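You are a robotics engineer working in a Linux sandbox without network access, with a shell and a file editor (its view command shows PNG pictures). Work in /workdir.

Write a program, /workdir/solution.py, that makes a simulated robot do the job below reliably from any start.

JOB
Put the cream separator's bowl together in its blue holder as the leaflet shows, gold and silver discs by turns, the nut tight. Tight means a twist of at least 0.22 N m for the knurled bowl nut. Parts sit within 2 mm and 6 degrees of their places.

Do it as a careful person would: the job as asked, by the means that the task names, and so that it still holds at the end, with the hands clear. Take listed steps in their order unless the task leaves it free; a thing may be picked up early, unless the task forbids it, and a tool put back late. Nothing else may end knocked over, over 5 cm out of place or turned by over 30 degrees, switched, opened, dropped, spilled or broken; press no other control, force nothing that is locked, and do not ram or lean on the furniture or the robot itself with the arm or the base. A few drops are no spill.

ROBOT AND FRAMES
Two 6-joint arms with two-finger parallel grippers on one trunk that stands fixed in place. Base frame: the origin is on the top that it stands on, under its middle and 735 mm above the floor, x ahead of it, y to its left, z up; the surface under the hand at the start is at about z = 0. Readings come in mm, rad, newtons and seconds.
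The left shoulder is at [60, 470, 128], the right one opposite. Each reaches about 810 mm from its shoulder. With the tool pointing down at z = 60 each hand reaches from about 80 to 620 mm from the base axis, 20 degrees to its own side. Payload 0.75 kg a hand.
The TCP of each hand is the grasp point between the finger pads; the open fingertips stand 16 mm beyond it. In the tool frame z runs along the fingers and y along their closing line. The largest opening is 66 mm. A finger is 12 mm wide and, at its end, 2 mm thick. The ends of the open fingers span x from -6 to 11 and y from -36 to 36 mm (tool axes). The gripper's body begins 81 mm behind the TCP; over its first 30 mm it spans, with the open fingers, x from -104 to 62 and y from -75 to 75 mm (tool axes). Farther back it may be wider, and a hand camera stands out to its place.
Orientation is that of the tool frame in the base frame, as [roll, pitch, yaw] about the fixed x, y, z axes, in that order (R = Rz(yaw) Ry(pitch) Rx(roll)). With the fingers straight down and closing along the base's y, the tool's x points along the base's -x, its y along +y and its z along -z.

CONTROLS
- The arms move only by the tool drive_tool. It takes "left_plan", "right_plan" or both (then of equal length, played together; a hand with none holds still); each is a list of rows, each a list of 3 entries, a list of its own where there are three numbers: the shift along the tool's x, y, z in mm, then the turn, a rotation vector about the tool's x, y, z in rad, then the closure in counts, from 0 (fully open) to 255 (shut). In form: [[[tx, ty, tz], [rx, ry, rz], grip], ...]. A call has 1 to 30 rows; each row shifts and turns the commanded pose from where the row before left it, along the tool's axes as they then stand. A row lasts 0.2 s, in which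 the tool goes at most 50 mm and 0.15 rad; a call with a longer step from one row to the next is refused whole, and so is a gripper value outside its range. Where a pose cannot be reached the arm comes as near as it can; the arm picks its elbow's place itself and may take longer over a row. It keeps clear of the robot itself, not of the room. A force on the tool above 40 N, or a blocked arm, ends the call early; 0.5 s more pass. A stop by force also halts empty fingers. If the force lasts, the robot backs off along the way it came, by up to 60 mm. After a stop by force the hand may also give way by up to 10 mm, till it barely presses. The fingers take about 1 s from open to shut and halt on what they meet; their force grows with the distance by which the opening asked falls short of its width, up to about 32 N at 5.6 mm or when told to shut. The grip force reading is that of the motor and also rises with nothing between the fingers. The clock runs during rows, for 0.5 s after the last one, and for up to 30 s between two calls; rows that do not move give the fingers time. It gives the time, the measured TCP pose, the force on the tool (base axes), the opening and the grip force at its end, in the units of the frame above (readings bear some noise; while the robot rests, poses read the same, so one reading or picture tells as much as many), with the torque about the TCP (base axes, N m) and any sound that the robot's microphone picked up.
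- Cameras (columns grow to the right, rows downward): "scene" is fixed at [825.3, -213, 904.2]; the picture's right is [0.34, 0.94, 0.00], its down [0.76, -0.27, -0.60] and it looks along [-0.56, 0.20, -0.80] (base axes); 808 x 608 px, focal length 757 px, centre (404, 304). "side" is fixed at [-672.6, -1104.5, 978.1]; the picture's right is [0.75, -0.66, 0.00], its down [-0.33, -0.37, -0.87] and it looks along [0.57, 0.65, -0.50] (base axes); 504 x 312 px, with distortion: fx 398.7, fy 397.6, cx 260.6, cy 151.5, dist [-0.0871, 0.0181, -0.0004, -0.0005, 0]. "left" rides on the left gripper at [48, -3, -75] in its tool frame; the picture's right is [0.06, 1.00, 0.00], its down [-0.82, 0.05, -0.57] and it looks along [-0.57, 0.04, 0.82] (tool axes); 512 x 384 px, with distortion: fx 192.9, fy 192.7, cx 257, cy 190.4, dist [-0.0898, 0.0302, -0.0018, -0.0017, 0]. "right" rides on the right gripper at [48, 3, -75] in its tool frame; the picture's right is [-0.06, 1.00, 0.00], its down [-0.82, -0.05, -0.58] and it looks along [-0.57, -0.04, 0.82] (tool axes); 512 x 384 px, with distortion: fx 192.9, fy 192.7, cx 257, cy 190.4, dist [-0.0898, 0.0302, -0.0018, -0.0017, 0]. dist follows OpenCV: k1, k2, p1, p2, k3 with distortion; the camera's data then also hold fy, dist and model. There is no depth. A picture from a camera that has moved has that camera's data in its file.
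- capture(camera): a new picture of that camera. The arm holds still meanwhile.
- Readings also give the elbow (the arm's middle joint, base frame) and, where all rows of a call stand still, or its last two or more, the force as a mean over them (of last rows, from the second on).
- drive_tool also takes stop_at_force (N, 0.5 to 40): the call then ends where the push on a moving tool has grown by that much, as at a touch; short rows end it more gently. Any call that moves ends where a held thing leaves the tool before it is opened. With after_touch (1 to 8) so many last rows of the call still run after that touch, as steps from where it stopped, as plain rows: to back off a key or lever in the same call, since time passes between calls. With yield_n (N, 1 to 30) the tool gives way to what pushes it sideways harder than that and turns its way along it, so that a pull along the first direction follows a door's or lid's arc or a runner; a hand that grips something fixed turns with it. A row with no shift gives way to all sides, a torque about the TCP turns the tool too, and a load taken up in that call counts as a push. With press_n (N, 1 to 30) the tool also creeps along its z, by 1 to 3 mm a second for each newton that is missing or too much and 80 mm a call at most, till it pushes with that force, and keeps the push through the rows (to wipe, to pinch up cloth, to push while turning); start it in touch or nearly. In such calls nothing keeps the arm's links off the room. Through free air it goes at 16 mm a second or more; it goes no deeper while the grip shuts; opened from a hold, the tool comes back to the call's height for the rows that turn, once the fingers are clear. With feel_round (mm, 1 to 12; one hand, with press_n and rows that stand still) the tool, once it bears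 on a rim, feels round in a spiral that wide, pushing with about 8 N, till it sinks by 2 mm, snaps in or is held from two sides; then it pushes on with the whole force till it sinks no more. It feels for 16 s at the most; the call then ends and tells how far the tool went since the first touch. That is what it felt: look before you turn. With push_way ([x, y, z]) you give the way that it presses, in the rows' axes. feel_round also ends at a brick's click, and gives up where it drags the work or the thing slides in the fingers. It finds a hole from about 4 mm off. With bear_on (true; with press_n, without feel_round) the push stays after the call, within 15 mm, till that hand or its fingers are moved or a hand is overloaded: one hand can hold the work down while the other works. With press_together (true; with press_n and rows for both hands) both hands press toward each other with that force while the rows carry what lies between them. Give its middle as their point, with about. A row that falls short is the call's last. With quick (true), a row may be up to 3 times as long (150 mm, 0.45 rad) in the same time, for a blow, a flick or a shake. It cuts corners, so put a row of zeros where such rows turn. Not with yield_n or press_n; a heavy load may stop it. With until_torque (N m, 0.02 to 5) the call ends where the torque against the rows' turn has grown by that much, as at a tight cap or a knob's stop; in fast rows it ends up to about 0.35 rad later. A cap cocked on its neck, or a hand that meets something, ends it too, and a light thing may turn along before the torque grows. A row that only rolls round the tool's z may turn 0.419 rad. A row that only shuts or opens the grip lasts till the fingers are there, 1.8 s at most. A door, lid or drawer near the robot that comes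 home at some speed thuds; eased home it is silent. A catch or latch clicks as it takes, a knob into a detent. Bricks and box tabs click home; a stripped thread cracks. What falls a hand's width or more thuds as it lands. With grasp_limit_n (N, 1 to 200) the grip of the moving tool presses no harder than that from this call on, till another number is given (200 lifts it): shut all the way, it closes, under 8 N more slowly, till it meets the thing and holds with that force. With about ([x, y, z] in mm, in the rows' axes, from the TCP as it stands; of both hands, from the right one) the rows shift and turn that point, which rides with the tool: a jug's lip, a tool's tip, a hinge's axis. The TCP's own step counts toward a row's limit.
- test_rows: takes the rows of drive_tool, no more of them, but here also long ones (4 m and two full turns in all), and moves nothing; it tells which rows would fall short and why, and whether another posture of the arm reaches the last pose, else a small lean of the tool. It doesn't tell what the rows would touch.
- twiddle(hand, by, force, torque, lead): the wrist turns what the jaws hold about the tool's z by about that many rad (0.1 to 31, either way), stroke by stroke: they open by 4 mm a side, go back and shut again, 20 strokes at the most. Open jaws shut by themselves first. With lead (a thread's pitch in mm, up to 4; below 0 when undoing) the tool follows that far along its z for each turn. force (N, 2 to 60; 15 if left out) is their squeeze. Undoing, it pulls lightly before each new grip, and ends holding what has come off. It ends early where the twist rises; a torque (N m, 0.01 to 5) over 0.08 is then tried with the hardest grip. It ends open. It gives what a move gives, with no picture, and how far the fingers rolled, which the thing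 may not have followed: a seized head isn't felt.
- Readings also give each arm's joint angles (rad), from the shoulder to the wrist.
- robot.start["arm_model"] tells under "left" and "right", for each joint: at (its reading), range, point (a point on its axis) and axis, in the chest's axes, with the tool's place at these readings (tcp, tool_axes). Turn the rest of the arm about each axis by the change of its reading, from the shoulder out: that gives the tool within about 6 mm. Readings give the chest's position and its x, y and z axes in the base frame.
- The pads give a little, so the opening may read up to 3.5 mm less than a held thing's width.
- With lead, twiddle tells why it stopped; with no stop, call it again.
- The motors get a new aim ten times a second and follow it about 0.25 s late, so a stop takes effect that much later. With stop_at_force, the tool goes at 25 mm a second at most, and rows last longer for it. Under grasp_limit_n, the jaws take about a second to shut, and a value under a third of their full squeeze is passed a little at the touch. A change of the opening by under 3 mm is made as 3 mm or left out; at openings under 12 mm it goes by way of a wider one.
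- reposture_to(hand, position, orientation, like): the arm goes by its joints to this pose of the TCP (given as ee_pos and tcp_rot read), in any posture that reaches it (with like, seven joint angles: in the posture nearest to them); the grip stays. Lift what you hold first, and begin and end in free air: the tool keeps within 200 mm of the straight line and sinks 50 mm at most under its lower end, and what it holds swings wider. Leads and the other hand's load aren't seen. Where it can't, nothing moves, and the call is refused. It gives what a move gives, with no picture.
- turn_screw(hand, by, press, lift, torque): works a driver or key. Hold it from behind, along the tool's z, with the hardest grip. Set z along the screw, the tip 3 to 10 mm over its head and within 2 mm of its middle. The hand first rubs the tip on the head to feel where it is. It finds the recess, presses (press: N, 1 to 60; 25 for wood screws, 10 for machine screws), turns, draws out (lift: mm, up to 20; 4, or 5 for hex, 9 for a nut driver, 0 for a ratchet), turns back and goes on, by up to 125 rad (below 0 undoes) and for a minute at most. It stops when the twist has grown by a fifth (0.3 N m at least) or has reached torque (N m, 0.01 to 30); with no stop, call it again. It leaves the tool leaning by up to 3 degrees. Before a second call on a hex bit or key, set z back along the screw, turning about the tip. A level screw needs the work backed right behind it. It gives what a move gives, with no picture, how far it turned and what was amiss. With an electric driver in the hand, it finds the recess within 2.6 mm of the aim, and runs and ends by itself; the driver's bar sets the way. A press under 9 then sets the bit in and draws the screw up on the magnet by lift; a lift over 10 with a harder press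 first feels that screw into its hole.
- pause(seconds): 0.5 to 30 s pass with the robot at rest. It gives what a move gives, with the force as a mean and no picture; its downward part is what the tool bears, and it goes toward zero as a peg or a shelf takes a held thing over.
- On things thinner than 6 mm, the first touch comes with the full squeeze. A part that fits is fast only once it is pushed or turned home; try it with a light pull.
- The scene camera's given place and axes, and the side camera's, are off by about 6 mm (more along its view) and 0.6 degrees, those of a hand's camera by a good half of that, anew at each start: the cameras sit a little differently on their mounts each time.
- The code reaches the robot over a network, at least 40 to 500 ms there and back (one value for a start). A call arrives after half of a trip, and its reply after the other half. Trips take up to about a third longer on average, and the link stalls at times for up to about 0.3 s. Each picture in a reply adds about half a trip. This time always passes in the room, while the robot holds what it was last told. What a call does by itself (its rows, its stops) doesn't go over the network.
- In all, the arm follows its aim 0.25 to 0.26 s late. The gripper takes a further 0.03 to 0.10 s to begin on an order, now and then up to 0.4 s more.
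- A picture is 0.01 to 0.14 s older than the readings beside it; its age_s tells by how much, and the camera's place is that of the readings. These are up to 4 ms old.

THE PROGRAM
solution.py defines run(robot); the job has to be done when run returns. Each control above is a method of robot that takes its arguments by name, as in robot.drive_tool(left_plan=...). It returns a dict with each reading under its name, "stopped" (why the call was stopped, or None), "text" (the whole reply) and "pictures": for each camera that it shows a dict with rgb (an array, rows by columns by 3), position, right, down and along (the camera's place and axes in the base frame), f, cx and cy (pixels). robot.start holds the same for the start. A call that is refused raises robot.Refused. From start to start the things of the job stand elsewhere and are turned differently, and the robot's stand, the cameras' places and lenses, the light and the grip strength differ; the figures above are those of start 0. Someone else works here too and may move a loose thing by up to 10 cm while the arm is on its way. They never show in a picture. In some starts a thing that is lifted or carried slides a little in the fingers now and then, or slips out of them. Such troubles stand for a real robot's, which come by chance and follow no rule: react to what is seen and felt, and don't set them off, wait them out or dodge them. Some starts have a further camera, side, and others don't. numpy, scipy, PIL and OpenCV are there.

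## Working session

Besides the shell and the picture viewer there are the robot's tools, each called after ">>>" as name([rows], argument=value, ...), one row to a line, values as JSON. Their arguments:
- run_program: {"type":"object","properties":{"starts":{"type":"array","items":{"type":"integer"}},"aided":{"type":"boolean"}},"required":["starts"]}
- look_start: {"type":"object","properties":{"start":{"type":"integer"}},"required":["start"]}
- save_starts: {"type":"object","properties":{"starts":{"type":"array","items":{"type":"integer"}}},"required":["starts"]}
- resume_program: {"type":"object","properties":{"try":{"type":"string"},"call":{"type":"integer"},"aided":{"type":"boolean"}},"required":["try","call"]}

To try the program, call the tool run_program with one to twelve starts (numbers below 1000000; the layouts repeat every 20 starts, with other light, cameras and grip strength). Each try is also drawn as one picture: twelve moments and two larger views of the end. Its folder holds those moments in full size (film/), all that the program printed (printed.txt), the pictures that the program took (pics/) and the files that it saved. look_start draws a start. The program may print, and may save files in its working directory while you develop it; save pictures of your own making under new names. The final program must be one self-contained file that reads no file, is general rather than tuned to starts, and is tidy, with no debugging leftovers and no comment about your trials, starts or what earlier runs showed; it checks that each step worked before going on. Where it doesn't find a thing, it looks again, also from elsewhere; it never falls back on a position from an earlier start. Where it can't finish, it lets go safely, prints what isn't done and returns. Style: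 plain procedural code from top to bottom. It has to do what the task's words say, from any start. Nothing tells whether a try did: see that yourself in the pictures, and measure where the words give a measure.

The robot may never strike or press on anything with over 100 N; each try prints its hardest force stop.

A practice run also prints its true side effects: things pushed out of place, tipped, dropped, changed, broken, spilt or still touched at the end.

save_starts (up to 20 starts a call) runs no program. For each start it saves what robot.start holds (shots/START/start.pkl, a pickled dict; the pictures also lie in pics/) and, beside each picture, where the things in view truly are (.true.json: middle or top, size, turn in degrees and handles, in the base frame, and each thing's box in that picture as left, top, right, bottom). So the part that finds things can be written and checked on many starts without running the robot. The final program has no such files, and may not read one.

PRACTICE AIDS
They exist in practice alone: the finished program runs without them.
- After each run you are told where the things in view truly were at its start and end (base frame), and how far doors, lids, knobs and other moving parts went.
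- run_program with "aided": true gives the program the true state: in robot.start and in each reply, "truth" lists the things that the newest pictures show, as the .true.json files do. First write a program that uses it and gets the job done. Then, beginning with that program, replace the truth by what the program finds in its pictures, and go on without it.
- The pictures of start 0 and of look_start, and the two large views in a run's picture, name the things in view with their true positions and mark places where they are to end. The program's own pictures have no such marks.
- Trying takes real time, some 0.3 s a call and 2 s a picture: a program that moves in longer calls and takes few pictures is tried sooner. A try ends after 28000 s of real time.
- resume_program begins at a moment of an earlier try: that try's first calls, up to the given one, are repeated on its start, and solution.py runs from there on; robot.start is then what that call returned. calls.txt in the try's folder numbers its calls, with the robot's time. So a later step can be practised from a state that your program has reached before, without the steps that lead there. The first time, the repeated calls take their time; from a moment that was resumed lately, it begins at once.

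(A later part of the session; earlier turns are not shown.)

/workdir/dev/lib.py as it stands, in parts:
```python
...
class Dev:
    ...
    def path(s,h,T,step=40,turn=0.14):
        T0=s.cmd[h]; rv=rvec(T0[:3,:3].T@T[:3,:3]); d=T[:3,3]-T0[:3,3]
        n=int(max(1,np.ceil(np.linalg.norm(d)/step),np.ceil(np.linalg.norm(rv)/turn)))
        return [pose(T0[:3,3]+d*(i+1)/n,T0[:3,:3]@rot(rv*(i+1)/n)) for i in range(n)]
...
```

```bash
cd /workdir; mkdir -p dev/parts; cat > dev/parts/a_head.py <<'EOF'
"""Puts a cream separator's bowl together in its blue holder.

Lengths are in mm. The working frame has its origin on the table top under the holder's socket and
its axes along the parts board. Each arm is calibrated against that board through its hand camera,
and each part is measured in that camera before it is gripped, in the hand, and on its seat.
"""
import cv2
import numpy as np
from scipy.spatial.transform import Rotation

inv = np.linalg.inv
norm = np.linalg.norm
UP = np.array([0.0, 0.0, 1.0])
TOOL_DOWN = np.diag([-1.0, 1.0, -1.0])

# Half sections of the round parts, as (radius, height) from the underside round to the bore.
PROFILES = {
    "spindle": [(0, 12), (33, 12), (33, 20), (24, 20), (24, 26), (6, 26), (6, 109), (0, 109)],
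    "ring": [(25, 0), (30, 0), (30, 5), (25, 5)],
    "distributor": [(6.6, 0), (24, 0), (24, 1.5), (14, 11), (9.7, 11), (9.7, 60), (6.6, 60)],
    "disc": [(10.3, 9), (25, 0), (25, 1.6), (15.1, 12.1), (10.3, 12.1)],
    "top disc": [(10.3, 9), (25, 0), (25, 1.6), (15, 12), (15, 26), (10.3, 26)],
    "hood": [(6.6, 0), (30.5, 0), (30.5, 50), (20, 60), (20, 74.5), (6.6, 74.5)],
    "nut": [(6, 0), (16.7, 0), (16.7, 17), (6, 17)],
}
# The corners of a profile whose circles show as clear edges.
CREASES = {"spindle": (1, 2, 3, 4, 5, 6), "ring": (0, 1, 2, 3), "distributor": (2, 4, 5, 6), "disc": (2, 3, 4),
           "top disc": (2, 3, 4, 5), "hood": (1, 2, 3, 4, 5), "nut": (1, 2, 3)}

# The parts board and the holder.
BOARD_TOP, SOCKET_TOP, PEG_SEAT = 9.0, 39.0, 26.0
BOARD_MIDDLE, BOARD_HALF = np.array([10.0, 0.0]), np.array([150.0, 440.0])
HOLDER_OUTLINES = [(55, 70, 23.5), (52, 67, 27.2), (26.5, 26.5, 39.2), (14.4, 14.4, 39.2)]
HOLDER_BLOCKS = [(55, 70, 23.5), (52, 67, 27.2), (26.5, 26.5, 39.2)]
PEGS = [np.array([x, y, PEG_SEAT]) for y in (170.0, 255.0, 340.0) for x in (-85.0, 5.0, 95.0)]

# Corners of a shut finger in the tool frame: both ends of its tip, its inner edge, its outer edge.
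FINGER = np.array([[8.4, 0.5, 16.9], [-1.2, 0.0, 15.6], [-20.1, 5.3, -35.1], [16.1, 19.5, -23.8]])
FINGER_OUTLINE = np.array([[8.4, 0.5, 16.9], [15, 17, -19], [15, 90, -19], [-30, 90, -60], [-30, 8, -62],
                           [-1.2, 0.0, 15.6]])
FULL_OPENING = 66.0

JOINTS = [0, 1, 3, 4, 5, 6]
JOINT_PLAY = np.array([5, 10, 8, 4, 3, 6]) / 1000
# What is unknown about an arm: its joints' zeros, its stand's place and its camera's place.
ARM_SPREAD = np.array([0.025, 0.012, 0.015, 0.045, 0.04, 0.045, 20, 20, 4, 0.005, 0.005, 0.04,
                       2.5, 2.5, 4.5, 0.006, 0.006, 0.006])
SIGHT_SPREAD = np.array([0.2, 0.2, 0.2, 0.001, 0.001, 0.001])


class Trouble(Exception):
    """A step that cannot be done."""


# ---------------------------------------------------------------- poses

def turn(vector):
    return cv2.Rodrigues(np.asarray(vector, float))[0]


def turn_of(matrix):
    return Rotation.from_matrix(matrix).as_rotvec()


def pose(place, axes=np.eye(3)):
    result = np.eye(4)
    result[:3, :3], result[:3, 3] = axes, place
    return result


def squared(axes):
    u, _, vt = np.linalg.svd(np.asarray(axes, float))
    return u @ vt


def twist(six):
    return pose(six[:3], turn(six[3:]))


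def twist_of(frame):
    return np.r_[frame[:3, 3], turn_of(frame[:3, :3])]


def carry(frame, points):
    return points @ frame[:3, :3].T + frame[:3, 3]


def lean_of(frame):
    return np.arccos(np.clip(frame[2, 2], -1, 1))


def turn_between(a, b):
    axis = np.cross(a, b)
    return turn(axis / max(norm(axis), 1e-9) * np.arctan2(norm(axis), a @ b))


def hand_axes(heading, tilt):
    """Fingers down and leaning by tilt toward the heading, the camera on the other side."""
    return turn(heading * UP) @ turn([0, -tilt, 0]) @ TOOL_DOWN


def wrapped(angle, period=2 * np.pi):
    return (angle + period / 2) % period - period / 2


def slopes(function, at, step=1e-3):
    base = function(at)
    return base, np.stack([(function(at + step * e) - base) / step for e in np.eye(len(at))], -1)


# ---------------------------------------------------------------- the arms' geometry

def given_camera(pic):
    return pose(pic["position"], squared(np.array([pic["right"], pic["down"], pic["along"]]).T))


def given_tool(reply, name):
    return pose(reply[name + "_ee_pos"], Rotation.from_euler("xyz", reply[name + "_tcp_rot"]).as_matrix())


def make_arm(start, name):
    model = start["arm_model"][name]
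    chest = np.array([0, 0, start["chest position"][2]])
    axes = np.array(model["axis"])[JOINTS]
    mount = inv(given_tool(start, name)) @ given_camera(start["pictures"][name])
    arm = {"name": name, "at": np.array(model["at"])[JOINTS], "range": np.array(model["range"])[JOINTS],
           "axis": axes / norm(axes, axis=1)[:, None], "point": np.array(model["point"])[JOINTS] + chest,
           "home": pose(model["tcp"] + chest, squared(np.array(model["tool_axes"]).T)),
           "mount": mount, "mount_errors": [], "lens": mount, "stand": np.eye(4),
           "errors": np.zeros(len(ARM_SPREAD)), "doubt": np.eye(len(ARM_SPREAD)), "sights": [],
           "q": np.array(model["at"])[JOINTS], "lag": np.zeros(6), "grip": 0, "held": None}
    take_readings(arm, start)
    return arm


def forward(arm, q):
    """The tool's pose as the robot reckons it, and how it changes with each joint."""
    frame, axes, points = np.eye(4), [], []
    for axis, point, angle in zip(arm["axis"], arm["point"], q - arm["at"]):
        axes.append(frame[:3, :3] @ axis)
        points.append(carry(frame, point))
        swing = turn(axis * angle)
        frame = frame @ pose(point - swing @ point, swing)
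    frame = frame @ arm["home"]
    return frame, np.vstack([np.cross(axes, frame[:3, 3] - np.array(points)).T, np.array(axes).T])


def inverse(arm, goal, q):
    weights = np.array([1, 1, 1, 200, 200, 200.0])
    for _ in range(40):
        frame, jacobian = forward(arm, q)
        miss = weights * np.r_[goal[:3, 3] - frame[:3, 3], turn_of(goal[:3, :3] @ frame[:3, :3].T)]
        if norm(miss) < 0.005:
            return q
        jacobian = jacobian * weights[:, None]
        step = np.linalg.solve(jacobian.T @ jacobian + np.eye(6), jacobian.T @ miss)
        q = q + step * min(1, 0.4 / np.abs(step).max())
    return None


def take_readings(arm, reply):
    arm["read"] = given_tool(reply, arm["name"])
    arm["width"] = reply[arm["name"] + "_width"]
    bias = twist(np.mean(arm["mount_errors"], axis=0)) if arm["mount_errors"] else np.eye(4)
    angles = np.array(reply[arm["name"] + "_joint angles"])[JOINTS]
    refined = inverse(arm, arm["read"] @ bias, angles)
    arm["q"] = angles if refined is None else refined


def camera_at(arm, q, errors):
    e = errors * ARM_SPREAD
    return twist(e[6:12]) @ arm["stand"] @ forward(arm, q + e[:6])[0] @ arm["mount"] @ twist(e[12:])


def hand_at(arm):
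    """Where the hand truly is."""
    return camera_at(arm, arm["q"], arm["errors"]) @ inv(arm["lens"])


def joints_for(arm, hand, q):
    """The joint readings at which the hand truly has this pose, or None if it is out of reach."""
    e = arm["errors"] * ARM_SPREAD
    goal = inv(twist(e[6:12]) @ arm["stand"]) @ hand @ arm["lens"] @ inv(arm["mount"] @ twist(e[12:]))
    q = inverse(arm, goal, q + e[:6])
    if q is None:
        return None
    q = q - e[:6]
    inside = np.all(q > arm["range"][:, 0] + 0.05) and np.all(q < arm["range"][:, 1] - 0.05)
    return q if inside and q[2] > 0.42 else None


def shoulder_of(arm):
    return carry(twist((arm["errors"] * ARM_SPREAD)[6:12]) @ arm["stand"], arm["point"][1])


def heading_to(arm, place):
    way = place[:2] - shoulder_of(arm)[:2]
    return np.arctan2(way[1], way[0])


def posture_for(arm, hand):
    """Like joints_for, from a plain posture that points at the pose."""
    heading = heading_to(arm, hand[:3, 3])
    roll = wrapped(np.arctan2(-hand[0, 1], hand[1, 1]) - heading)
    sign = arm["axis"][0, 2]
    return joints_for(arm, hand, np.array([sign * heading, 0.3, 1.2, 0.0, 1.5, -sign * roll]))

EOF
cat > dev/parts/b_vision.py <<'EOF'

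# ---------------------------------------------------------------- edges of the models

def line(a, b, spacing):
    a, b = np.asarray(a, float), np.asarray(b, float)
    count = max(1, round(norm(b - a) / spacing))
    along = (np.arange(count)[:, None] + 0.5) / count
    return np.hstack([a + along * (b - a), np.tile((b - a) / norm(b - a), (count, 1))])


def circle(radius, height):
    count = int(np.clip(3 * radius, 24, 64))
    cos, sin = np.cos(np.arange(count) * 2 * np.pi / count), np.sin(np.arange(count) * 2 * np.pi / count)
    return np.c_[radius * cos, radius * sin, np.full(count, height), -sin, cos, np.zeros(count)]


def rectangle(half_x, half_y, height, spacing):
    corners = [(half_x, half_y, height), (-half_x, half_y, height), (-half_x, -half_y, height),
               (half_x, -half_y, height)]
    return np.vstack([line(corners[k - 1], corners[k], spacing) for k in range(4)])


def carry_edges(frame, edges):
    """Edges are rows of a point and the direction of the edge there."""
    return np.hstack([carry(frame, edges[:, :3]), edges[:, 3:] @ frame[:3, :3].T])


def block_hides(block, points, eye):
    corner = np.array(block) - 0.05
    way = eye - points + 1e-9
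    low, high = (corner * [-1, -1, 0] - points) / way, (corner - points) / way
    enter, leave = np.minimum(low, high).max(1), np.maximum(low, high).min(1)
    return (leave > enter) & (leave > 0) & (enter < 1)


def part_hides(kind, frame, points, eye):
    profile = PROFILES[kind]
    points, eye = carry(inv(frame), points), carry(inv(frame), eye)
    length = norm(eye - points, axis=1)
    way = (eye - points) / length[:, None]
    hidden = np.zeros(len(points), bool)
    for (r0, z0), (r1, z1) in zip(profile, profile[1:] + profile[:1]):
        if z0 == z1:
            t = (z0 - points[:, 2]) / (way[:, 2] + 1e-12)
            radius = norm(points[:, :2] + t[:, None] * way[:, :2], axis=1)
            hidden |= (t > 0.3) & (t < length) & (radius > min(r0, r1)) & (radius < max(r0, r1))
        elif r0 or r1:
            slope = (r1 - r0) / (z1 - z0)
            radius, widening = r0 + slope * (points[:, 2] - z0), slope * way[:, 2]
            a = (way[:, :2] ** 2).sum(1) - widening ** 2 + 1e-12
            b = (points[:, :2] * way[:, :2]).sum(1) - radius * widening
            square = b * b - a * ((points[:, :2] ** 2).sum(1) - radius ** 2)
            for sign in (-1, 1):
                t = (sign * np.sqrt(np.maximum(square, 0)) - b) / a
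                z = points[:, 2] + t * way[:, 2]
                hidden |= (square > 0) & (t > 0.3) & (t < length) & (z > min(z0, z1)) & (z < max(z0, z1))
    return hidden


def part_edges(kind, frame, eye):
    """The circles and outlines of a part that an eye sees, in the part's own frame."""
    profile = PROFILES[kind]
    edges = [circle(*profile[k]) for k in CREASES[kind]]
    x, y, z = carry(inv(frame), eye)
    for (r0, z0), (r1, z1) in zip(profile, profile[1:]):
        cos = (r0 + (r1 - r0) * (z - z0) / (z1 - z0)) / max(np.hypot(x, y), 1e-6) if z1 - z0 > 4 else 1
        if abs(cos) < 1:
            for angle in np.arctan2(y, x) + np.arccos(cos) * np.array([-1, 1]):
                out = np.array([np.cos(angle), np.sin(angle), 0])
                edges.append(line(r0 * out + z0 * UP, r1 * out + z1 * UP, 2.5))
    edges = np.vstack(edges)
    return edges[~part_hides(kind, np.eye(4), edges[:, :3], np.array([x, y, z]))]


def unhidden(edges, frame, eye, things):
    """Leaves out the edges that lie behind the holder or behind one of the things."""
    points = carry(frame, edges[:, :3])
    hidden = np.zeros(len(points), bool)
    for block in HOLDER_BLOCKS:
        hidden |= block_hides(block, points, eye)
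    for kind, place in things:
        near = norm(np.cross(place[:3, 3] + 40 * place[:3, 2] - eye, points - eye), axis=1) < 80 * norm(points - eye, axis=1)
        hidden[near] |= part_hides(kind, place, points[near], eye)
    return edges[~hidden]


def board_edges(eye, landmarks, things):
    edges = [rectangle(*outline, 3.0) for outline in HOLDER_OUTLINES]
    edges.append(rectangle(*BOARD_HALF, BOARD_TOP, 8.0) + np.r_[BOARD_MIDDLE, 0, 0, 0, 0])
    edges += [carry_edges(frame, part_edges(kind, frame, eye)[::2]) for kind, frame in landmarks]
    return unhidden(np.vstack(edges), np.eye(4), eye, landmarks + things)


def finger_points(points, width, side):
    return (points + [0, width / 2, 0]) * [1, side, 1]


def finger_edges(width):
    edges = []
    for side in (-1, 1):
        a, b, c, d = finger_points(FINGER, width, side)
        edges += [line(0.85 * a + 0.15 * b, 0.15 * a + 0.85 * b, 0.9), line(0.97 * b + 0.03 * c, c, 2.0),
                  line(0.94 * a + 0.06 * d, d, 1.8)]
    return np.vstack(edges)


# ---------------------------------------------------------------- fitting models to pictures

def project(pic, points):
    depth = np.maximum(points[..., 2], 1.0)
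    x, y = np.clip(points[..., 0] / depth, -4, 4), np.clip(points[..., 1] / depth, -4, 4)
    k1, k2, p1, p2, k3 = pic.get("dist", np.zeros(5))
    r2 = x * x + y * y
    scale = 1 + r2 * (k1 + r2 * (k2 + r2 * k3))
    return np.stack([pic["f"] * (x * scale + 2 * p1 * x * y + p2 * (r2 + 2 * x * x)) + pic["cx"],
                     pic.get("fy", pic["f"]) * (y * scale + p1 * (r2 + 2 * y * y) + 2 * p2 * x * y) + pic["cy"]], -1)


def on_plane(pic, pixels, height):
    """Where the rays through these pixels meet a level plane."""
    lens = np.array([[pic["f"], 0, pic["cx"]], [0, pic.get("fy", pic["f"]), pic["cy"]], [0, 0, 1]])
    flat = cv2.undistortPoints(np.array(pixels, float).reshape(-1, 1, 2), lens,
                               np.array(pic.get("dist", np.zeros(5)), float)).reshape(-1, 2)
    rays = np.c_[flat, np.ones(len(flat))] @ pic["pose"][:3, :3].T
    eye = pic["pose"][:3, 3]
    return eye + rays * ((height - eye[2]) / np.minimum(rays[:, 2:], -1e-3))


def in_picture(pic, points, directions):
    """Pixels and edge normals of points in the camera's frame, and whether each can be seen."""
    pixels = project(pic, points)
    along = project(pic, points + 0.1 * directions) - pixels
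    along /= norm(along, axis=-1, keepdims=True) + 1e-12
    rows, columns = pic["clear"].shape
    clear = pic["clear"][np.clip(pixels[..., 1] + 0.5, 0, rows - 1).astype(int),
                         np.clip(pixels[..., 0] + 0.5, 0, columns - 1).astype(int)]
    return pixels, np.stack([-along[..., 1], along[..., 0]], -1), clear & (points[..., 2] > 10)


def prepare(pic, frame, outlines=()):
    """A picture with its camera's pose, ready for fitting; outlines are pixels to be left out."""
    covered = np.zeros(pic["rgb"].shape[:2], np.uint8)
    for outline in outlines:
        cv2.fillPoly(covered, [np.clip(outline, -4000, 4000).round().astype(np.int32)], 1)
    covered[[0, -1]] = covered[:, [0, -1]] = 1
    tones = 0.5 * pic["rgb"].astype(np.float32) + 45 * np.log(pic["rgb"].astype(np.float32) + 30)
    return dict(pic, pose=frame, clear=cv2.dilate(covered, np.ones((7, 7), np.uint8)) == 0,
                tones=cv2.GaussianBlur(tones, (0, 0), 0.7), maps={})


def sample(image, pixels):
    grid = pixels.reshape(len(pixels), -1, 2).astype(np.float32)
    values = cv2.remap(image, grid[..., 0], grid[..., 1], cv2.INTER_CUBIC, borderMode=cv2.BORDER_REPLICATE)
    return values.reshape(pixels.shape[:-1] + (3,))


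def edge_maps(pic, blur):
    """How clearly each pixel lies on an edge, for each of eight directions of the normal."""
    if blur not in pic["maps"]:
        smooth = cv2.GaussianBlur(pic["tones"], (0, 0), 0.8)
        gx, gy = cv2.Sobel(smooth, cv2.CV_32F, 1, 0) / 8, cv2.Sobel(smooth, cv2.CV_32F, 0, 1) / 8
        slope = [norm(gx * np.cos(a) + gy * np.sin(a), axis=2) for a in np.arange(8) * np.pi / 8]
        maps = [np.clip((slope[k] - slope[k - 4]) / 7, 0, 1) for k in range(8)]
        pic["maps"][blur] = np.stack([cv2.GaussianBlur(m, (0, 0), blur) for m in maps])
    return pic["maps"][blur]


def scan(pic, edges, shifts, blur):
    """For each shift of the edges: their summed match with the picture, and how many are in view."""
    maps, view = edge_maps(pic, blur), inv(pic["pose"])
    edges = carry_edges(view, edges).astype(np.float32)
    totals, counts = [], []
    for chunk in np.array_split(shifts @ view[:3, :3].T, 1 + len(shifts) * len(edges) // 200000):
        pixels, normals, clear = in_picture(pic, edges[:, :3] + chunk[:, None].astype(np.float32), edges[:, 3:])
        sector = np.round(np.arctan2(normals[..., 1], normals[..., 0]) * 8 / np.pi).astype(int) % 8
        cell = np.where(clear[..., None], pixels + 0.5, 0).astype(int)
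        totals.append((maps[sector, cell[..., 1], cell[..., 0]] * clear).sum(1))
        counts.append(clear.sum(1))
    return np.concatenate(totals), np.concatenate(counts)


def nearest_edges(pic, pixels, normals, reach):
    """How far along each normal the picture has an edge, and how clear that edge is."""
    steps = np.arange(-reach - 1, reach + 1.01, 0.5)
    rays = pixels[:, None] + steps[:, None] * normals[:, None]
    tones = sum(sample(pic["tones"], rays + side * normals[:, None, ::-1] * [1, -1]) for side in (-1, 0, 1)) / 3
    slope, steps = norm(tones[:, 2:] - tones[:, :-2], axis=2), steps[1:-1]
    peak = (slope[:, 1:-1] >= slope[:, :-2]) & (slope[:, 1:-1] > slope[:, 2:])
    merit = peak * np.minimum(slope[:, 1:-1], 20) * np.exp(-(steps[1:-1] / reach) ** 2)
    best, rows = merit.argmax(1) + 1, np.arange(len(pixels))
    before, top, after = slope[rows, best - 1], slope[rows, best], slope[rows, best + 1]
    offset = steps[best] + np.clip(0.25 * (before - after) / np.minimum(before - 2 * top + after, -1e-6), -0.5, 0.5)
    return offset, np.clip((top - 3) / 8, 0, 1) * peak.any(1)


def fit(pics, edges_seen, placed, start, reaches=(4, 3, 2, 2, 1.5, 1.5)):
    """Fits the pose placed(u) of a model to pictures; u is expected to be about 0 +- 1.

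    Gives u, the information that the pictures hold about it, the share of the model's edges in view
    that were found, and their number.
    """
    u = np.array(start, float)
    for reach in reaches:
        frame, rows, offsets, trust = placed(u), [], [], []
        for pic in pics:
            edges = edges_seen(frame, pic["pose"][:3, 3])
            view = inv(pic["pose"])
            pixels, normals, clear = in_picture(pic, *np.hsplit(carry_edges(view @ frame, edges), 2))
            if clear.any():
                points, normals = edges[clear, :3], normals[clear]
                offset, clarity = nearest_edges(pic, pixels[clear], normals, reach)
                rows.append(slopes(lambda v: (project(pic, carry(view @ placed(v), points)) * normals).sum(1), u)[1])
                offsets.append(offset)
                trust.append(clarity)
        if not rows:
            return u, np.zeros((len(u), len(u))), 0.0, 0
        rows, offsets, trust, step = np.vstack(rows), np.concatenate(offsets), np.concatenate(trust), 0 * u
        for _ in range(5):
            weights = trust / (1 + ((offsets - rows @ step) / (0.25 * reach)) ** 2) / (0.5 * reach) ** 2
            information = rows.T @ (weights[:, None] * rows)
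            step = np.linalg.solve(information + np.eye(len(u)), rows.T @ (weights * offsets) - u)
        u = u + step
    return u, information, np.mean(trust * (np.abs(offsets - rows @ step) < 0.8)), len(offsets)


def grid(*axes):
    return np.stack(np.meshgrid(*axes, indexing="ij"), -1).reshape(-1, len(axes))


def span(half, step):
    count = int(half / step)
    return step * np.arange(-count, count + 1)


# ---------------------------------------------------------------- calibration

def locate_fingers(arm, pics):
    """Finds where the hand camera sits relative to the fingers, which it has in view."""
    pics = [prepare(pic, np.eye(4)) for pic in pics]
    edges, spread = finger_edges(arm["width"]), ARM_SPREAD[12:]
    shifts = grid(span(8, 1), span(8, 1), span(14, 2))
    seen = carry_edges(inv(arm["mount"]), edges)
    best = shifts[np.argmax(sum(scan(pic, seen, -shifts, 1.0)[0] for pic in pics))]
    u, _, support, _ = fit(pics, lambda frame, eye: edges, lambda v: inv(arm["mount"] @ twist(v * spread)),
                           np.r_[best, 0, 0, 0] / spread)
    if support < 0.6:
        raise Trouble(f"the {arm['name']} fingers were not found in their camera")
    arm["lens"] = arm["mount"] @ twist(u * spread)


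def calibrate(arm):
    """Fits the arm's errors to all the camera poses that were measured on the board."""
    errors = arm["errors"]
    for _ in range(3):
        information, pull = np.eye(len(errors)), -errors
        for q, camera, root in arm["sights"]:
            miss, rows = slopes(lambda e: root @ twist_of(inv(camera) @ camera_at(arm, q, e)), errors)
            weight = 1 / (1 + miss @ miss / 30)
            information, pull = information + weight * rows.T @ rows, pull - weight * rows.T @ miss
        errors = errors + np.linalg.solve(information, pull)
    arm["errors"], arm["doubt"] = errors, inv(information)


def find_camera(arm, pic, landmarks, things):
    """Measures the camera's pose on the board and the holder. Gives None if they do not show well."""
    guess = pic["pose"]
    _, rows = slopes(lambda e: twist_of(inv(guess) @ camera_at(arm, arm["q"], e)), arm["errors"])
    root = np.linalg.cholesky(rows @ arm["doubt"] @ rows.T + np.diag(2 * SIGHT_SPREAD) ** 2)
    edges = board_edges(guess[:3, 3], landmarks, things)

    def placed(u):
        return guess @ inv(twist(root @ u)) @ inv(guess)

    starts, reaches = [np.zeros(6)], (3, 2, 1.5, 1.5)
    if norm(root[:3]) + 200 * norm(root[3:]) > 4:
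        shifts = np.c_[grid(span(3 * norm(root[:3]) / 2 + 10, 3), span(3 * norm(root[:3]) / 2 + 10, 3)), np.zeros(1).repeat(len(span(3 * norm(root[:3]) / 2 + 10, 3)) ** 2)]
        tries = []
        for u in np.random.default_rng(0).normal(size=(24, 6)):
            totals, counts = scan(pic, carry_edges(placed(u), edges[::4]), shifts, 2.0)
            scores = totals / (counts + 20)
            moved = pose(shifts[scores.argmax()]) @ placed(u)
            tries.append((scores.max(), np.linalg.solve(root, twist_of(inv(guess) @ inv(moved) @ guess))))
        starts = [u for _, u in sorted(tries, key=lambda t: -t[0])[:4]]
        reaches = (8, 6, 4, 3, 2, 2, 1.5, 1.5)
    u, information, support, count = max((fit([pic], lambda frame, eye: edges, placed, u, reaches) for u in starts),
                                         key=lambda result: result[2])
    if support < 0.5 or count < 60:
        return None
    scatter = root @ inv(information / 4 + 1e-3 * np.eye(6)) @ root.T + np.diag(SIGHT_SPREAD) ** 2
    return guess @ twist(root @ u), np.linalg.cholesky(inv(scatter)).T, support, count

EOF
cat > dev/build.sh <<'EOF'
cat /workdir/dev/parts/[a-z]_*.py > /workdir/dev/core.py
EOF
sh dev/build.sh
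cat > dev/t1.py <<'EOF'
import sys,pickle,time; sys.path.insert(0,'/workdir/dev')
from core import *
np.set_printoptions(precision=2,suppress=True,linewidth=200)
def outl(arm,pic): return [project(pic,carry(inv(arm['lens']),finger_points(FINGER_OUTLINE,arm['width'],s))) for s in(-1,1)]
def calib_run(run,verbose=False):
    L=pickle.load(open(f'/workdir/runs/{run}/log.pkl','rb'));st=L[0]['r']
    H=np.array([t for t in st['truth'] if 'holder' in t['name']][0]['centre'])*[1,1,0]
    lm=[('disc',pose(p)) for p in PEGS[:-1]];out=[]
    for h in('left','right'):
        arm=make_arm(st,h);arm['stand']=pose(-H+[12,-15,0]);locate_fingers(arm,[st['pictures'][h]])
        V=[]
        for e in L:
            if e['kind']!='pic' or e['c']!=h or e['tag']=='finger':continue
            t=time.time();take_readings(arm,e['r']);arm['q']=inverse(arm,given_camera(e['pic'])@inv(arm['mount']),arm['q'])
            pic=prepare(e['pic'],camera_at(arm,arm['q'],arm['errors']),outl(arm,e['pic']))
            r=find_camera(arm,pic,lm,[])
            if r:
                arm['sights'].append((arm['q'],r[0],r[1]));calibrate(arm)
                if verbose:print(h,e['tag'],'%.2f %d'%r[2:],twist_of(inv(pic['pose'])@r[0])*[1,1,1,200,200,200],'%.1fs'%(time.time()-t))
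            elif verbose:print(h,e['tag'],None)
            V.append((e,pic,arm['q']))
        for e,pic,q in V: pic['pose']=camera_at(arm,q,arm['errors']);out.append((e,pic))
        print(run,h,len(arm['sights']),len(V),(arm['errors']*ARM_SPREAD)[12:15],twist_of(inv(arm['mount'])@arm['lens'])[:3],np.median([np.abs(twist_of(inv(c)@camera_at(arm,q,arm['errors']))*[1,1,1,200,200,200]) for q,c,_ in arm['sights']],0))
    return H,st,out
if __name__=='__main__':
    R={}
    for run in('004_start17','004_start9'): R[run]=calib_run(run,run=='004_start17')
    pickle.dump(R,open('/workdir/dev/t1.pkl','wb'))
EOF
python3 dev/t1.py
```

```text
left cal 0.87 655 [ -2.15 -14.88 -19.26  -4.98  -4.12  -2.8 ] 1.7s
left cal 0.91 587 [-0.   -0.41 -0.54 -0.06 -0.06 -0.18] 0.1s
left cal 0.88 467 [ 0.2  -0.77 -0.05 -0.1   0.58  0.24] 0.1s
left cal 0.85 503 [ 0.11  0.35  0.46 -0.61 -0.7  -0.6 ] 0.1s
left cal 0.93 687 [-0.11  0.56 -0.03  0.41  0.07  0.29] 0.1s
left cal 0.89 670 [-0.16  0.13 -0.02 -0.01 -0.06 -0.15] 0.1s
left discs 0.93 582 [-0.63 -0.7  -0.32  0.02 -0.12  0.13] 0.1s
left discs 0.94 194 [-0.33  0.12 -0.25 -0.26  0.1   0.05] 0.1s
left discs 0.89 128 [ 0.11 -0.09  0.14 -0.06 -0.28  0.13] 0.2s
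left discs 0.86 645 [ 0.    0.12 -0.16  0.24  0.05 -0.25] 0.2s
left discs 0.87 966 [ 0.02  0.14  0.27  0.2  -0.   -0.17] 0.2s
004_start17 left 11 11 [ 0.72  0.52 -4.68] [ 0.72 -0.15 -5.19] [0.05 0.14 0.09 0.16 0.08 0.09]
right cal 0.69 783 [22.9   1.99  3.11  0.82 -0.7   5.31] 1.6s
right cal 0.68 699 [ 0.06  0.57  0.06  0.14  0.28 -0.08] 0.1s
right cal 0.70 685 [-0.08 -0.07 -0.18 -0.04  0.1   0.26] 0.1s
right cal 0.72 661 [1.89 2.51 1.78 0.31 0.82 0.66] 0.1s
right cal 0.65 1045 [-0.67  0.44  0.09  0.34  0.14 -0.06] 0.1s
right cal 0.66 812 [ 0.15  0.23 -0.15  0.34 -0.2   0.06] 0.1s
right bowl spindle 0.77 409 [ 0.36 -0.46 -0.02  0.62 -0.21 -0.03] 0.1s
right bowl spindle 0.82 314 [-0.13  0.36 -0.06  0.32 -0.02 -0.09] 0.1s
right bowl spindle 0.77 291 [ 0.7  -0.21 -0.32 -0.24 -0.88 -0.44] 0.2s
right bowl spindle 0.67 873 [ 0.04  0.71 -0.02  0.63 -0.02 -0.04] 0.2s
right bowl spindle 0.79 508 [ 0.09  0.82  0.55  0.15 -0.08 -0.18] 0.2s
right bowl spindle 0.74 359 [ 0.35  0.52  0.38  0.16  0.12 -0.04] 0.2s
right bowl spindle None
right sealing ring 0.74 386 [ 0.25  0.19 -0.7   0.34 -0.54 -0.13] 0.2s
right sealing ring None
right sealing ring None
right sealing ring 0.76 278 [ 0.68 -0.26 -0.74  0.19 -0.36 -0.48] 0.2s
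right sealing ring None
right milk distributor 0.96 147 [-0.9   0.17 -0.27  0.37 -0.14  0.12] 0.2s
right milk distributor None
right milk distributor None
right milk distributor 0.75 119 [-0.   -0.31 -0.4   0.33  0.    0.21] 0.2s
right milk distributor None
right bowl hood 0.60 833 [0.22 0.34 0.23 0.06 0.01 0.24] 0.3s
right bowl hood 0.58 764 [-0.03  0.25 -0.07 -0.12 -0.02  0.37] 0.3s
right bowl hood 0.84 306 [ 0.15  0.7  -0.07  0.63 -0.4   0.36] 0.3s
right bowl hood 0.73 783 [-0.65  0.12 -0.07  0.26  0.38 -0.13] 0.3s
right bowl hood 0.58 695 [-0.07  0.31  0.08 -0.19 -0.11  0.61] 0.3s
right knurled bowl nut 0.77 171 [ 0.1  -0.11  0.02  0.42 -0.34  0.07] 0.3s
right knurled bowl nut 0.65 102 [ 0.07 -0.15  0.07  0.05  0.04  0.24] 0.3s
right knurled bowl nut 1.00 76 [-0.03 -0.24 -0.07 -0.17 -0.06 -0.07] 0.4s
right knurled bowl nut 0.56 956 [ 0.41  0.29  0.47  0.15 -0.35 -0.43] 0.4s
right knurled bowl nut 0.80 84 [ 0.04  0.11 -0.14 -0.14 -0.   -0.  ] 0.4s
004_start17 right 26 33 [ 4.09 -1.71  0.32] [ 3.78 -1.59  0.39] [0.12 0.2  0.21 0.13 0.14 0.14]
004_start9 left 12 12 [ 2.25 -0.84  7.36] [ 2.95 -1.35  7.77] [0.11 0.2  0.07 0.13 0.06 0.09]
004_start9 right 31 34 [ 2.22 -1.53 -6.29] [ 1.45 -1.47 -7.12] [0.1  0.15 0.16 0.09 0.09 0.1 ]
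```

```bash
cd /workdir; ls; ls dev dev/parts runs; cat dev/build.sh
```

```text
dev
pics
runs
shots
solution.py
start0
dev:
__pycache__
build.sh
cal1.pkl
cal1.py
cal2.pkl
cal2.py
core.py
fing.py
fing2.py
kin1.py
lib.py
m0.png
m1.png
mont.py
parts
t1.pkl
t1.py
v.png
vis.py
w.png

dev/parts:
a_head.py
b_vision.py

runs:
002_start0
003_start0
003_start18
003_start3
003_start8
004_start17
004_start9
005_start3
cat /workdir/dev/parts/[a-z]_*.py > /workdir/dev/core.py
```

```bash
cd /workdir; cat dev/parts/a_head.py
```

```text
"""Puts a cream separator's bowl together in its blue holder.

Lengths are in mm. The working frame has its origin on the table top under the holder's socket and
its axes along the parts board. Each arm is calibrated against that board through its hand camera,
and each part is measured in that camera before it is gripped, in the hand, and on its seat.
"""
import cv2
import numpy as np
from scipy.spatial.transform import Rotation

inv = np.linalg.inv
norm = np.linalg.norm
UP = np.array([0.0, 0.0, 1.0])
TOOL_DOWN = np.diag([-1.0, 1.0, -1.0])

# Half sections of the round parts, as (radius, height) from the underside round to the bore.
PROFILES = {
    "spindle": [(0, 12), (33, 12), (33, 20), (24, 20), (24, 26), (6, 26), (6, 109), (0, 109)],
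    "ring": [(25, 0), (30, 0), (30, 5), (25, 5)],
    "distributor": [(6.6, 0), (24, 0), (24, 1.5), (14, 11), (9.7, 11), (9.7, 60), (6.6, 60)],
    "disc": [(10.3, 9), (25, 0), (25, 1.6), (15.1, 12.1), (10.3, 12.1)],
    "top disc": [(10.3, 9), (25, 0), (25, 1.6), (15, 12), (15, 26), (10.3, 26)],
    "hood": [(6.6, 0), (30.5, 0), (30.5, 50), (20, 60), (20, 74.5), (6.6, 74.5)],
    "nut": [(6, 0), (16.7, 0), (16.7, 17), (6, 17)],
}
# The corners of a profile whose circles show as clear edges.
CREASES = {"spindle": (1, 2, 3, 4, 5, 6), "ring": (0, 1, 2, 3), "distributor": (2, 4, 5, 6), "disc": (2, 3, 4),
           "top disc": (2, 3, 4, 5), "hood": (1, 2, 3, 4, 5), "nut": (1, 2, 3)}

# The parts board and the holder.
BOARD_TOP, SOCKET_TOP, PEG_SEAT = 9.0, 39.0, 26.0
BOARD_MIDDLE, BOARD_HALF = np.array([10.0, 0.0]), np.array([150.0, 440.0])
HOLDER_OUTLINES = [(55, 70, 23.5), (52, 67, 27.2), (26.5, 26.5, 39.2), (14.4, 14.4, 39.2)]
HOLDER_BLOCKS = [(55, 70, 23.5), (52, 67, 27.2), (26.5, 26.5, 39.2)]
PEGS = [np.array([x, y, PEG_SEAT]) for y in (170.0, 255.0, 340.0) for x in (-85.0, 5.0, 95.0)]

# Corners of a shut finger in the tool frame: both ends of its tip, its inner edge, its outer edge.
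FINGER = np.array([[8.4, 0.5, 16.9], [-1.2, 0.0, 15.6], [-20.1, 5.3, -35.1], [16.1, 19.5, -23.8]])
FINGER_OUTLINE = np.array([[8.4, 0.5, 16.9], [15, 17, -19], [15, 90, -19], [-30, 90, -60], [-30, 8, -62],
                           [-1.2, 0.0, 15.6]])
FULL_OPENING = 66.0

JOINTS = [0, 1, 3, 4, 5, 6]
JOINT_PLAY = np.array([5, 10, 8, 4, 3, 6]) / 1000
# What is unknown about an arm: its joints' zeros, its stand's place and its camera's place.
ARM_SPREAD = np.array([0.025, 0.012, 0.015, 0.045, 0.04, 0.045, 20, 20, 4, 0.005, 0.005, 0.04,
                       2.5, 2.5, 4.5, 0.006, 0.006, 0.006])
SIGHT_SPREAD = np.array([0.2, 0.2, 0.2, 0.001, 0.001, 0.001])


class Trouble(Exception):
    """A step that cannot be done."""


# ---------------------------------------------------------------- poses

def turn(vector):
    return cv2.Rodrigues(np.asarray(vector, float))[0]


def turn_of(matrix):
    return Rotation.from_matrix(matrix).as_rotvec()


def pose(place, axes=np.eye(3)):
    result = np.eye(4)
    result[:3, :3], result[:3, 3] = axes, place
    return result


def squared(axes):
    u, _, vt = np.linalg.svd(np.asarray(axes, float))
    return u @ vt


def twist(six):
    return pose(six[:3], turn(six[3:]))


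def twist_of(frame):
    return np.r_[frame[:3, 3], turn_of(frame[:3, :3])]


def carry(frame, points):
    return points @ frame[:3, :3].T + frame[:3, 3]


def lean_of(frame):
    return np.arccos(np.clip(frame[2, 2], -1, 1))


def turn_between(a, b):
    axis = np.cross(a, b)
    return turn(axis / max(norm(axis), 1e-9) * np.arctan2(norm(axis), a @ b))


def hand_axes(heading, tilt):
    """Fingers down and leaning by tilt toward the heading, the camera on the other side."""
    return turn(heading * UP) @ turn([0, -tilt, 0]) @ TOOL_DOWN


def wrapped(angle, period=2 * np.pi):
    return (angle + period / 2) % period - period / 2


def slopes(function, at, step=1e-3):
    base = function(at)
    return base, np.stack([(function(at + step * e) - base) / step for e in np.eye(len(at))], -1)


# ---------------------------------------------------------------- the arms' geometry

def given_camera(pic):
    return pose(pic["position"], squared(np.array([pic["right"], pic["down"], pic["along"]]).T))


def given_tool(reply, name):
    return pose(reply[name + "_ee_pos"], Rotation.from_euler("xyz", reply[name + "_tcp_rot"]).as_matrix())


def make_arm(start, name):
    model = start["arm_model"][name]
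    chest = np.array([0, 0, start["chest position"][2]])
    axes = np.array(model["axis"])[JOINTS]
    mount = inv(given_tool(start, name)) @ given_camera(start["pictures"][name])
    arm = {"name": name, "at": np.array(model["at"])[JOINTS], "range": np.array(model["range"])[JOINTS],
           "axis": axes / norm(axes, axis=1)[:, None], "point": np.array(model["point"])[JOINTS] + chest,
           "home": pose(model["tcp"] + chest, squared(np.array(model["tool_axes"]).T)),
           "mount": mount, "mount_errors": [], "lens": mount, "stand": np.eye(4),
           "errors": np.zeros(len(ARM_SPREAD)), "doubt": np.eye(len(ARM_SPREAD)), "sights": [],
           "q": np.array(model["at"])[JOINTS], "lag": np.zeros(6), "grip": 0, "held": None}
    take_readings(arm, start)
    return arm


def forward(arm, q):
    """The tool's pose as the robot reckons it, and how it changes with each joint."""
    frame, axes, points = np.eye(4), [], []
    for axis, point, angle in zip(arm["axis"], arm["point"], q - arm["at"]):
        axes.append(frame[:3, :3] @ axis)
        points.append(carry(frame, point))
        swing = turn(axis * angle)
        frame = frame @ pose(point - swing @ point, swing)
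    frame = frame @ arm["home"]
    return frame, np.vstack([np.cross(axes, frame[:3, 3] - np.array(points)).T, np.array(axes).T])


def inverse(arm, goal, q):
    weights = np.array([1, 1, 1, 200, 200, 200.0])
    for _ in range(40):
        frame, jacobian = forward(arm, q)
        miss = weights * np.r_[goal[:3, 3] - frame[:3, 3], turn_of(goal[:3, :3] @ frame[:3, :3].T)]
        if norm(miss) < 0.005:
            return q
        jacobian = jacobian * weights[:, None]
        step = np.linalg.solve(jacobian.T @ jacobian + np.eye(6), jacobian.T @ miss)
        q = q + step * min(1, 0.4 / np.abs(step).max())
    return None


def take_readings(arm, reply):
    arm["read"] = given_tool(reply, arm["name"])
    arm["width"] = reply[arm["name"] + "_width"]
    bias = twist(np.mean(arm["mount_errors"], axis=0)) if arm["mount_errors"] else np.eye(4)
    angles = np.array(reply[arm["name"] + "_joint angles"])[JOINTS]
    refined = inverse(arm, arm["read"] @ bias, angles)
    arm["q"] = angles if refined is None else refined


def camera_at(arm, q, errors):
    e = errors * ARM_SPREAD
    return twist(e[6:12]) @ arm["stand"] @ forward(arm, q + e[:6])[0] @ arm["mount"] @ twist(e[12:])


def hand_at(arm):
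    """Where the hand truly is."""
    return camera_at(arm, arm["q"], arm["errors"]) @ inv(arm["lens"])


def joints_for(arm, hand, q):
    """The joint readings at which the hand truly has this pose, or None if it is out of reach."""
    e = arm["errors"] * ARM_SPREAD
    goal = inv(twist(e[6:12]) @ arm["stand"]) @ hand @ arm["lens"] @ inv(arm["mount"] @ twist(e[12:]))
    q = inverse(arm, goal, q + e[:6])
    if q is None:
        return None
    q = q - e[:6]
    inside = np.all(q > arm["range"][:, 0] + 0.05) and np.all(q < arm["range"][:, 1] - 0.05)
    return q if inside and q[2] > 0.42 else None


def shoulder_of(arm):
    return carry(twist((arm["errors"] * ARM_SPREAD)[6:12]) @ arm["stand"], arm["point"][1])


def heading_to(arm, place):
    way = place[:2] - shoulder_of(arm)[:2]
    return np.arctan2(way[1], way[0])


def posture_for(arm, hand):
    """Like joints_for, from a plain posture that points at the pose."""
    heading = heading_to(arm, hand[:3, 3])
    roll = wrapped(np.arctan2(-hand[0, 1], hand[1, 1]) - heading)
    sign = arm["axis"][0, 2]
    return joints_for(arm, hand, np.array([sign * heading, 0.3, 1.2, 0.0, 1.5, -sign * roll]))
```

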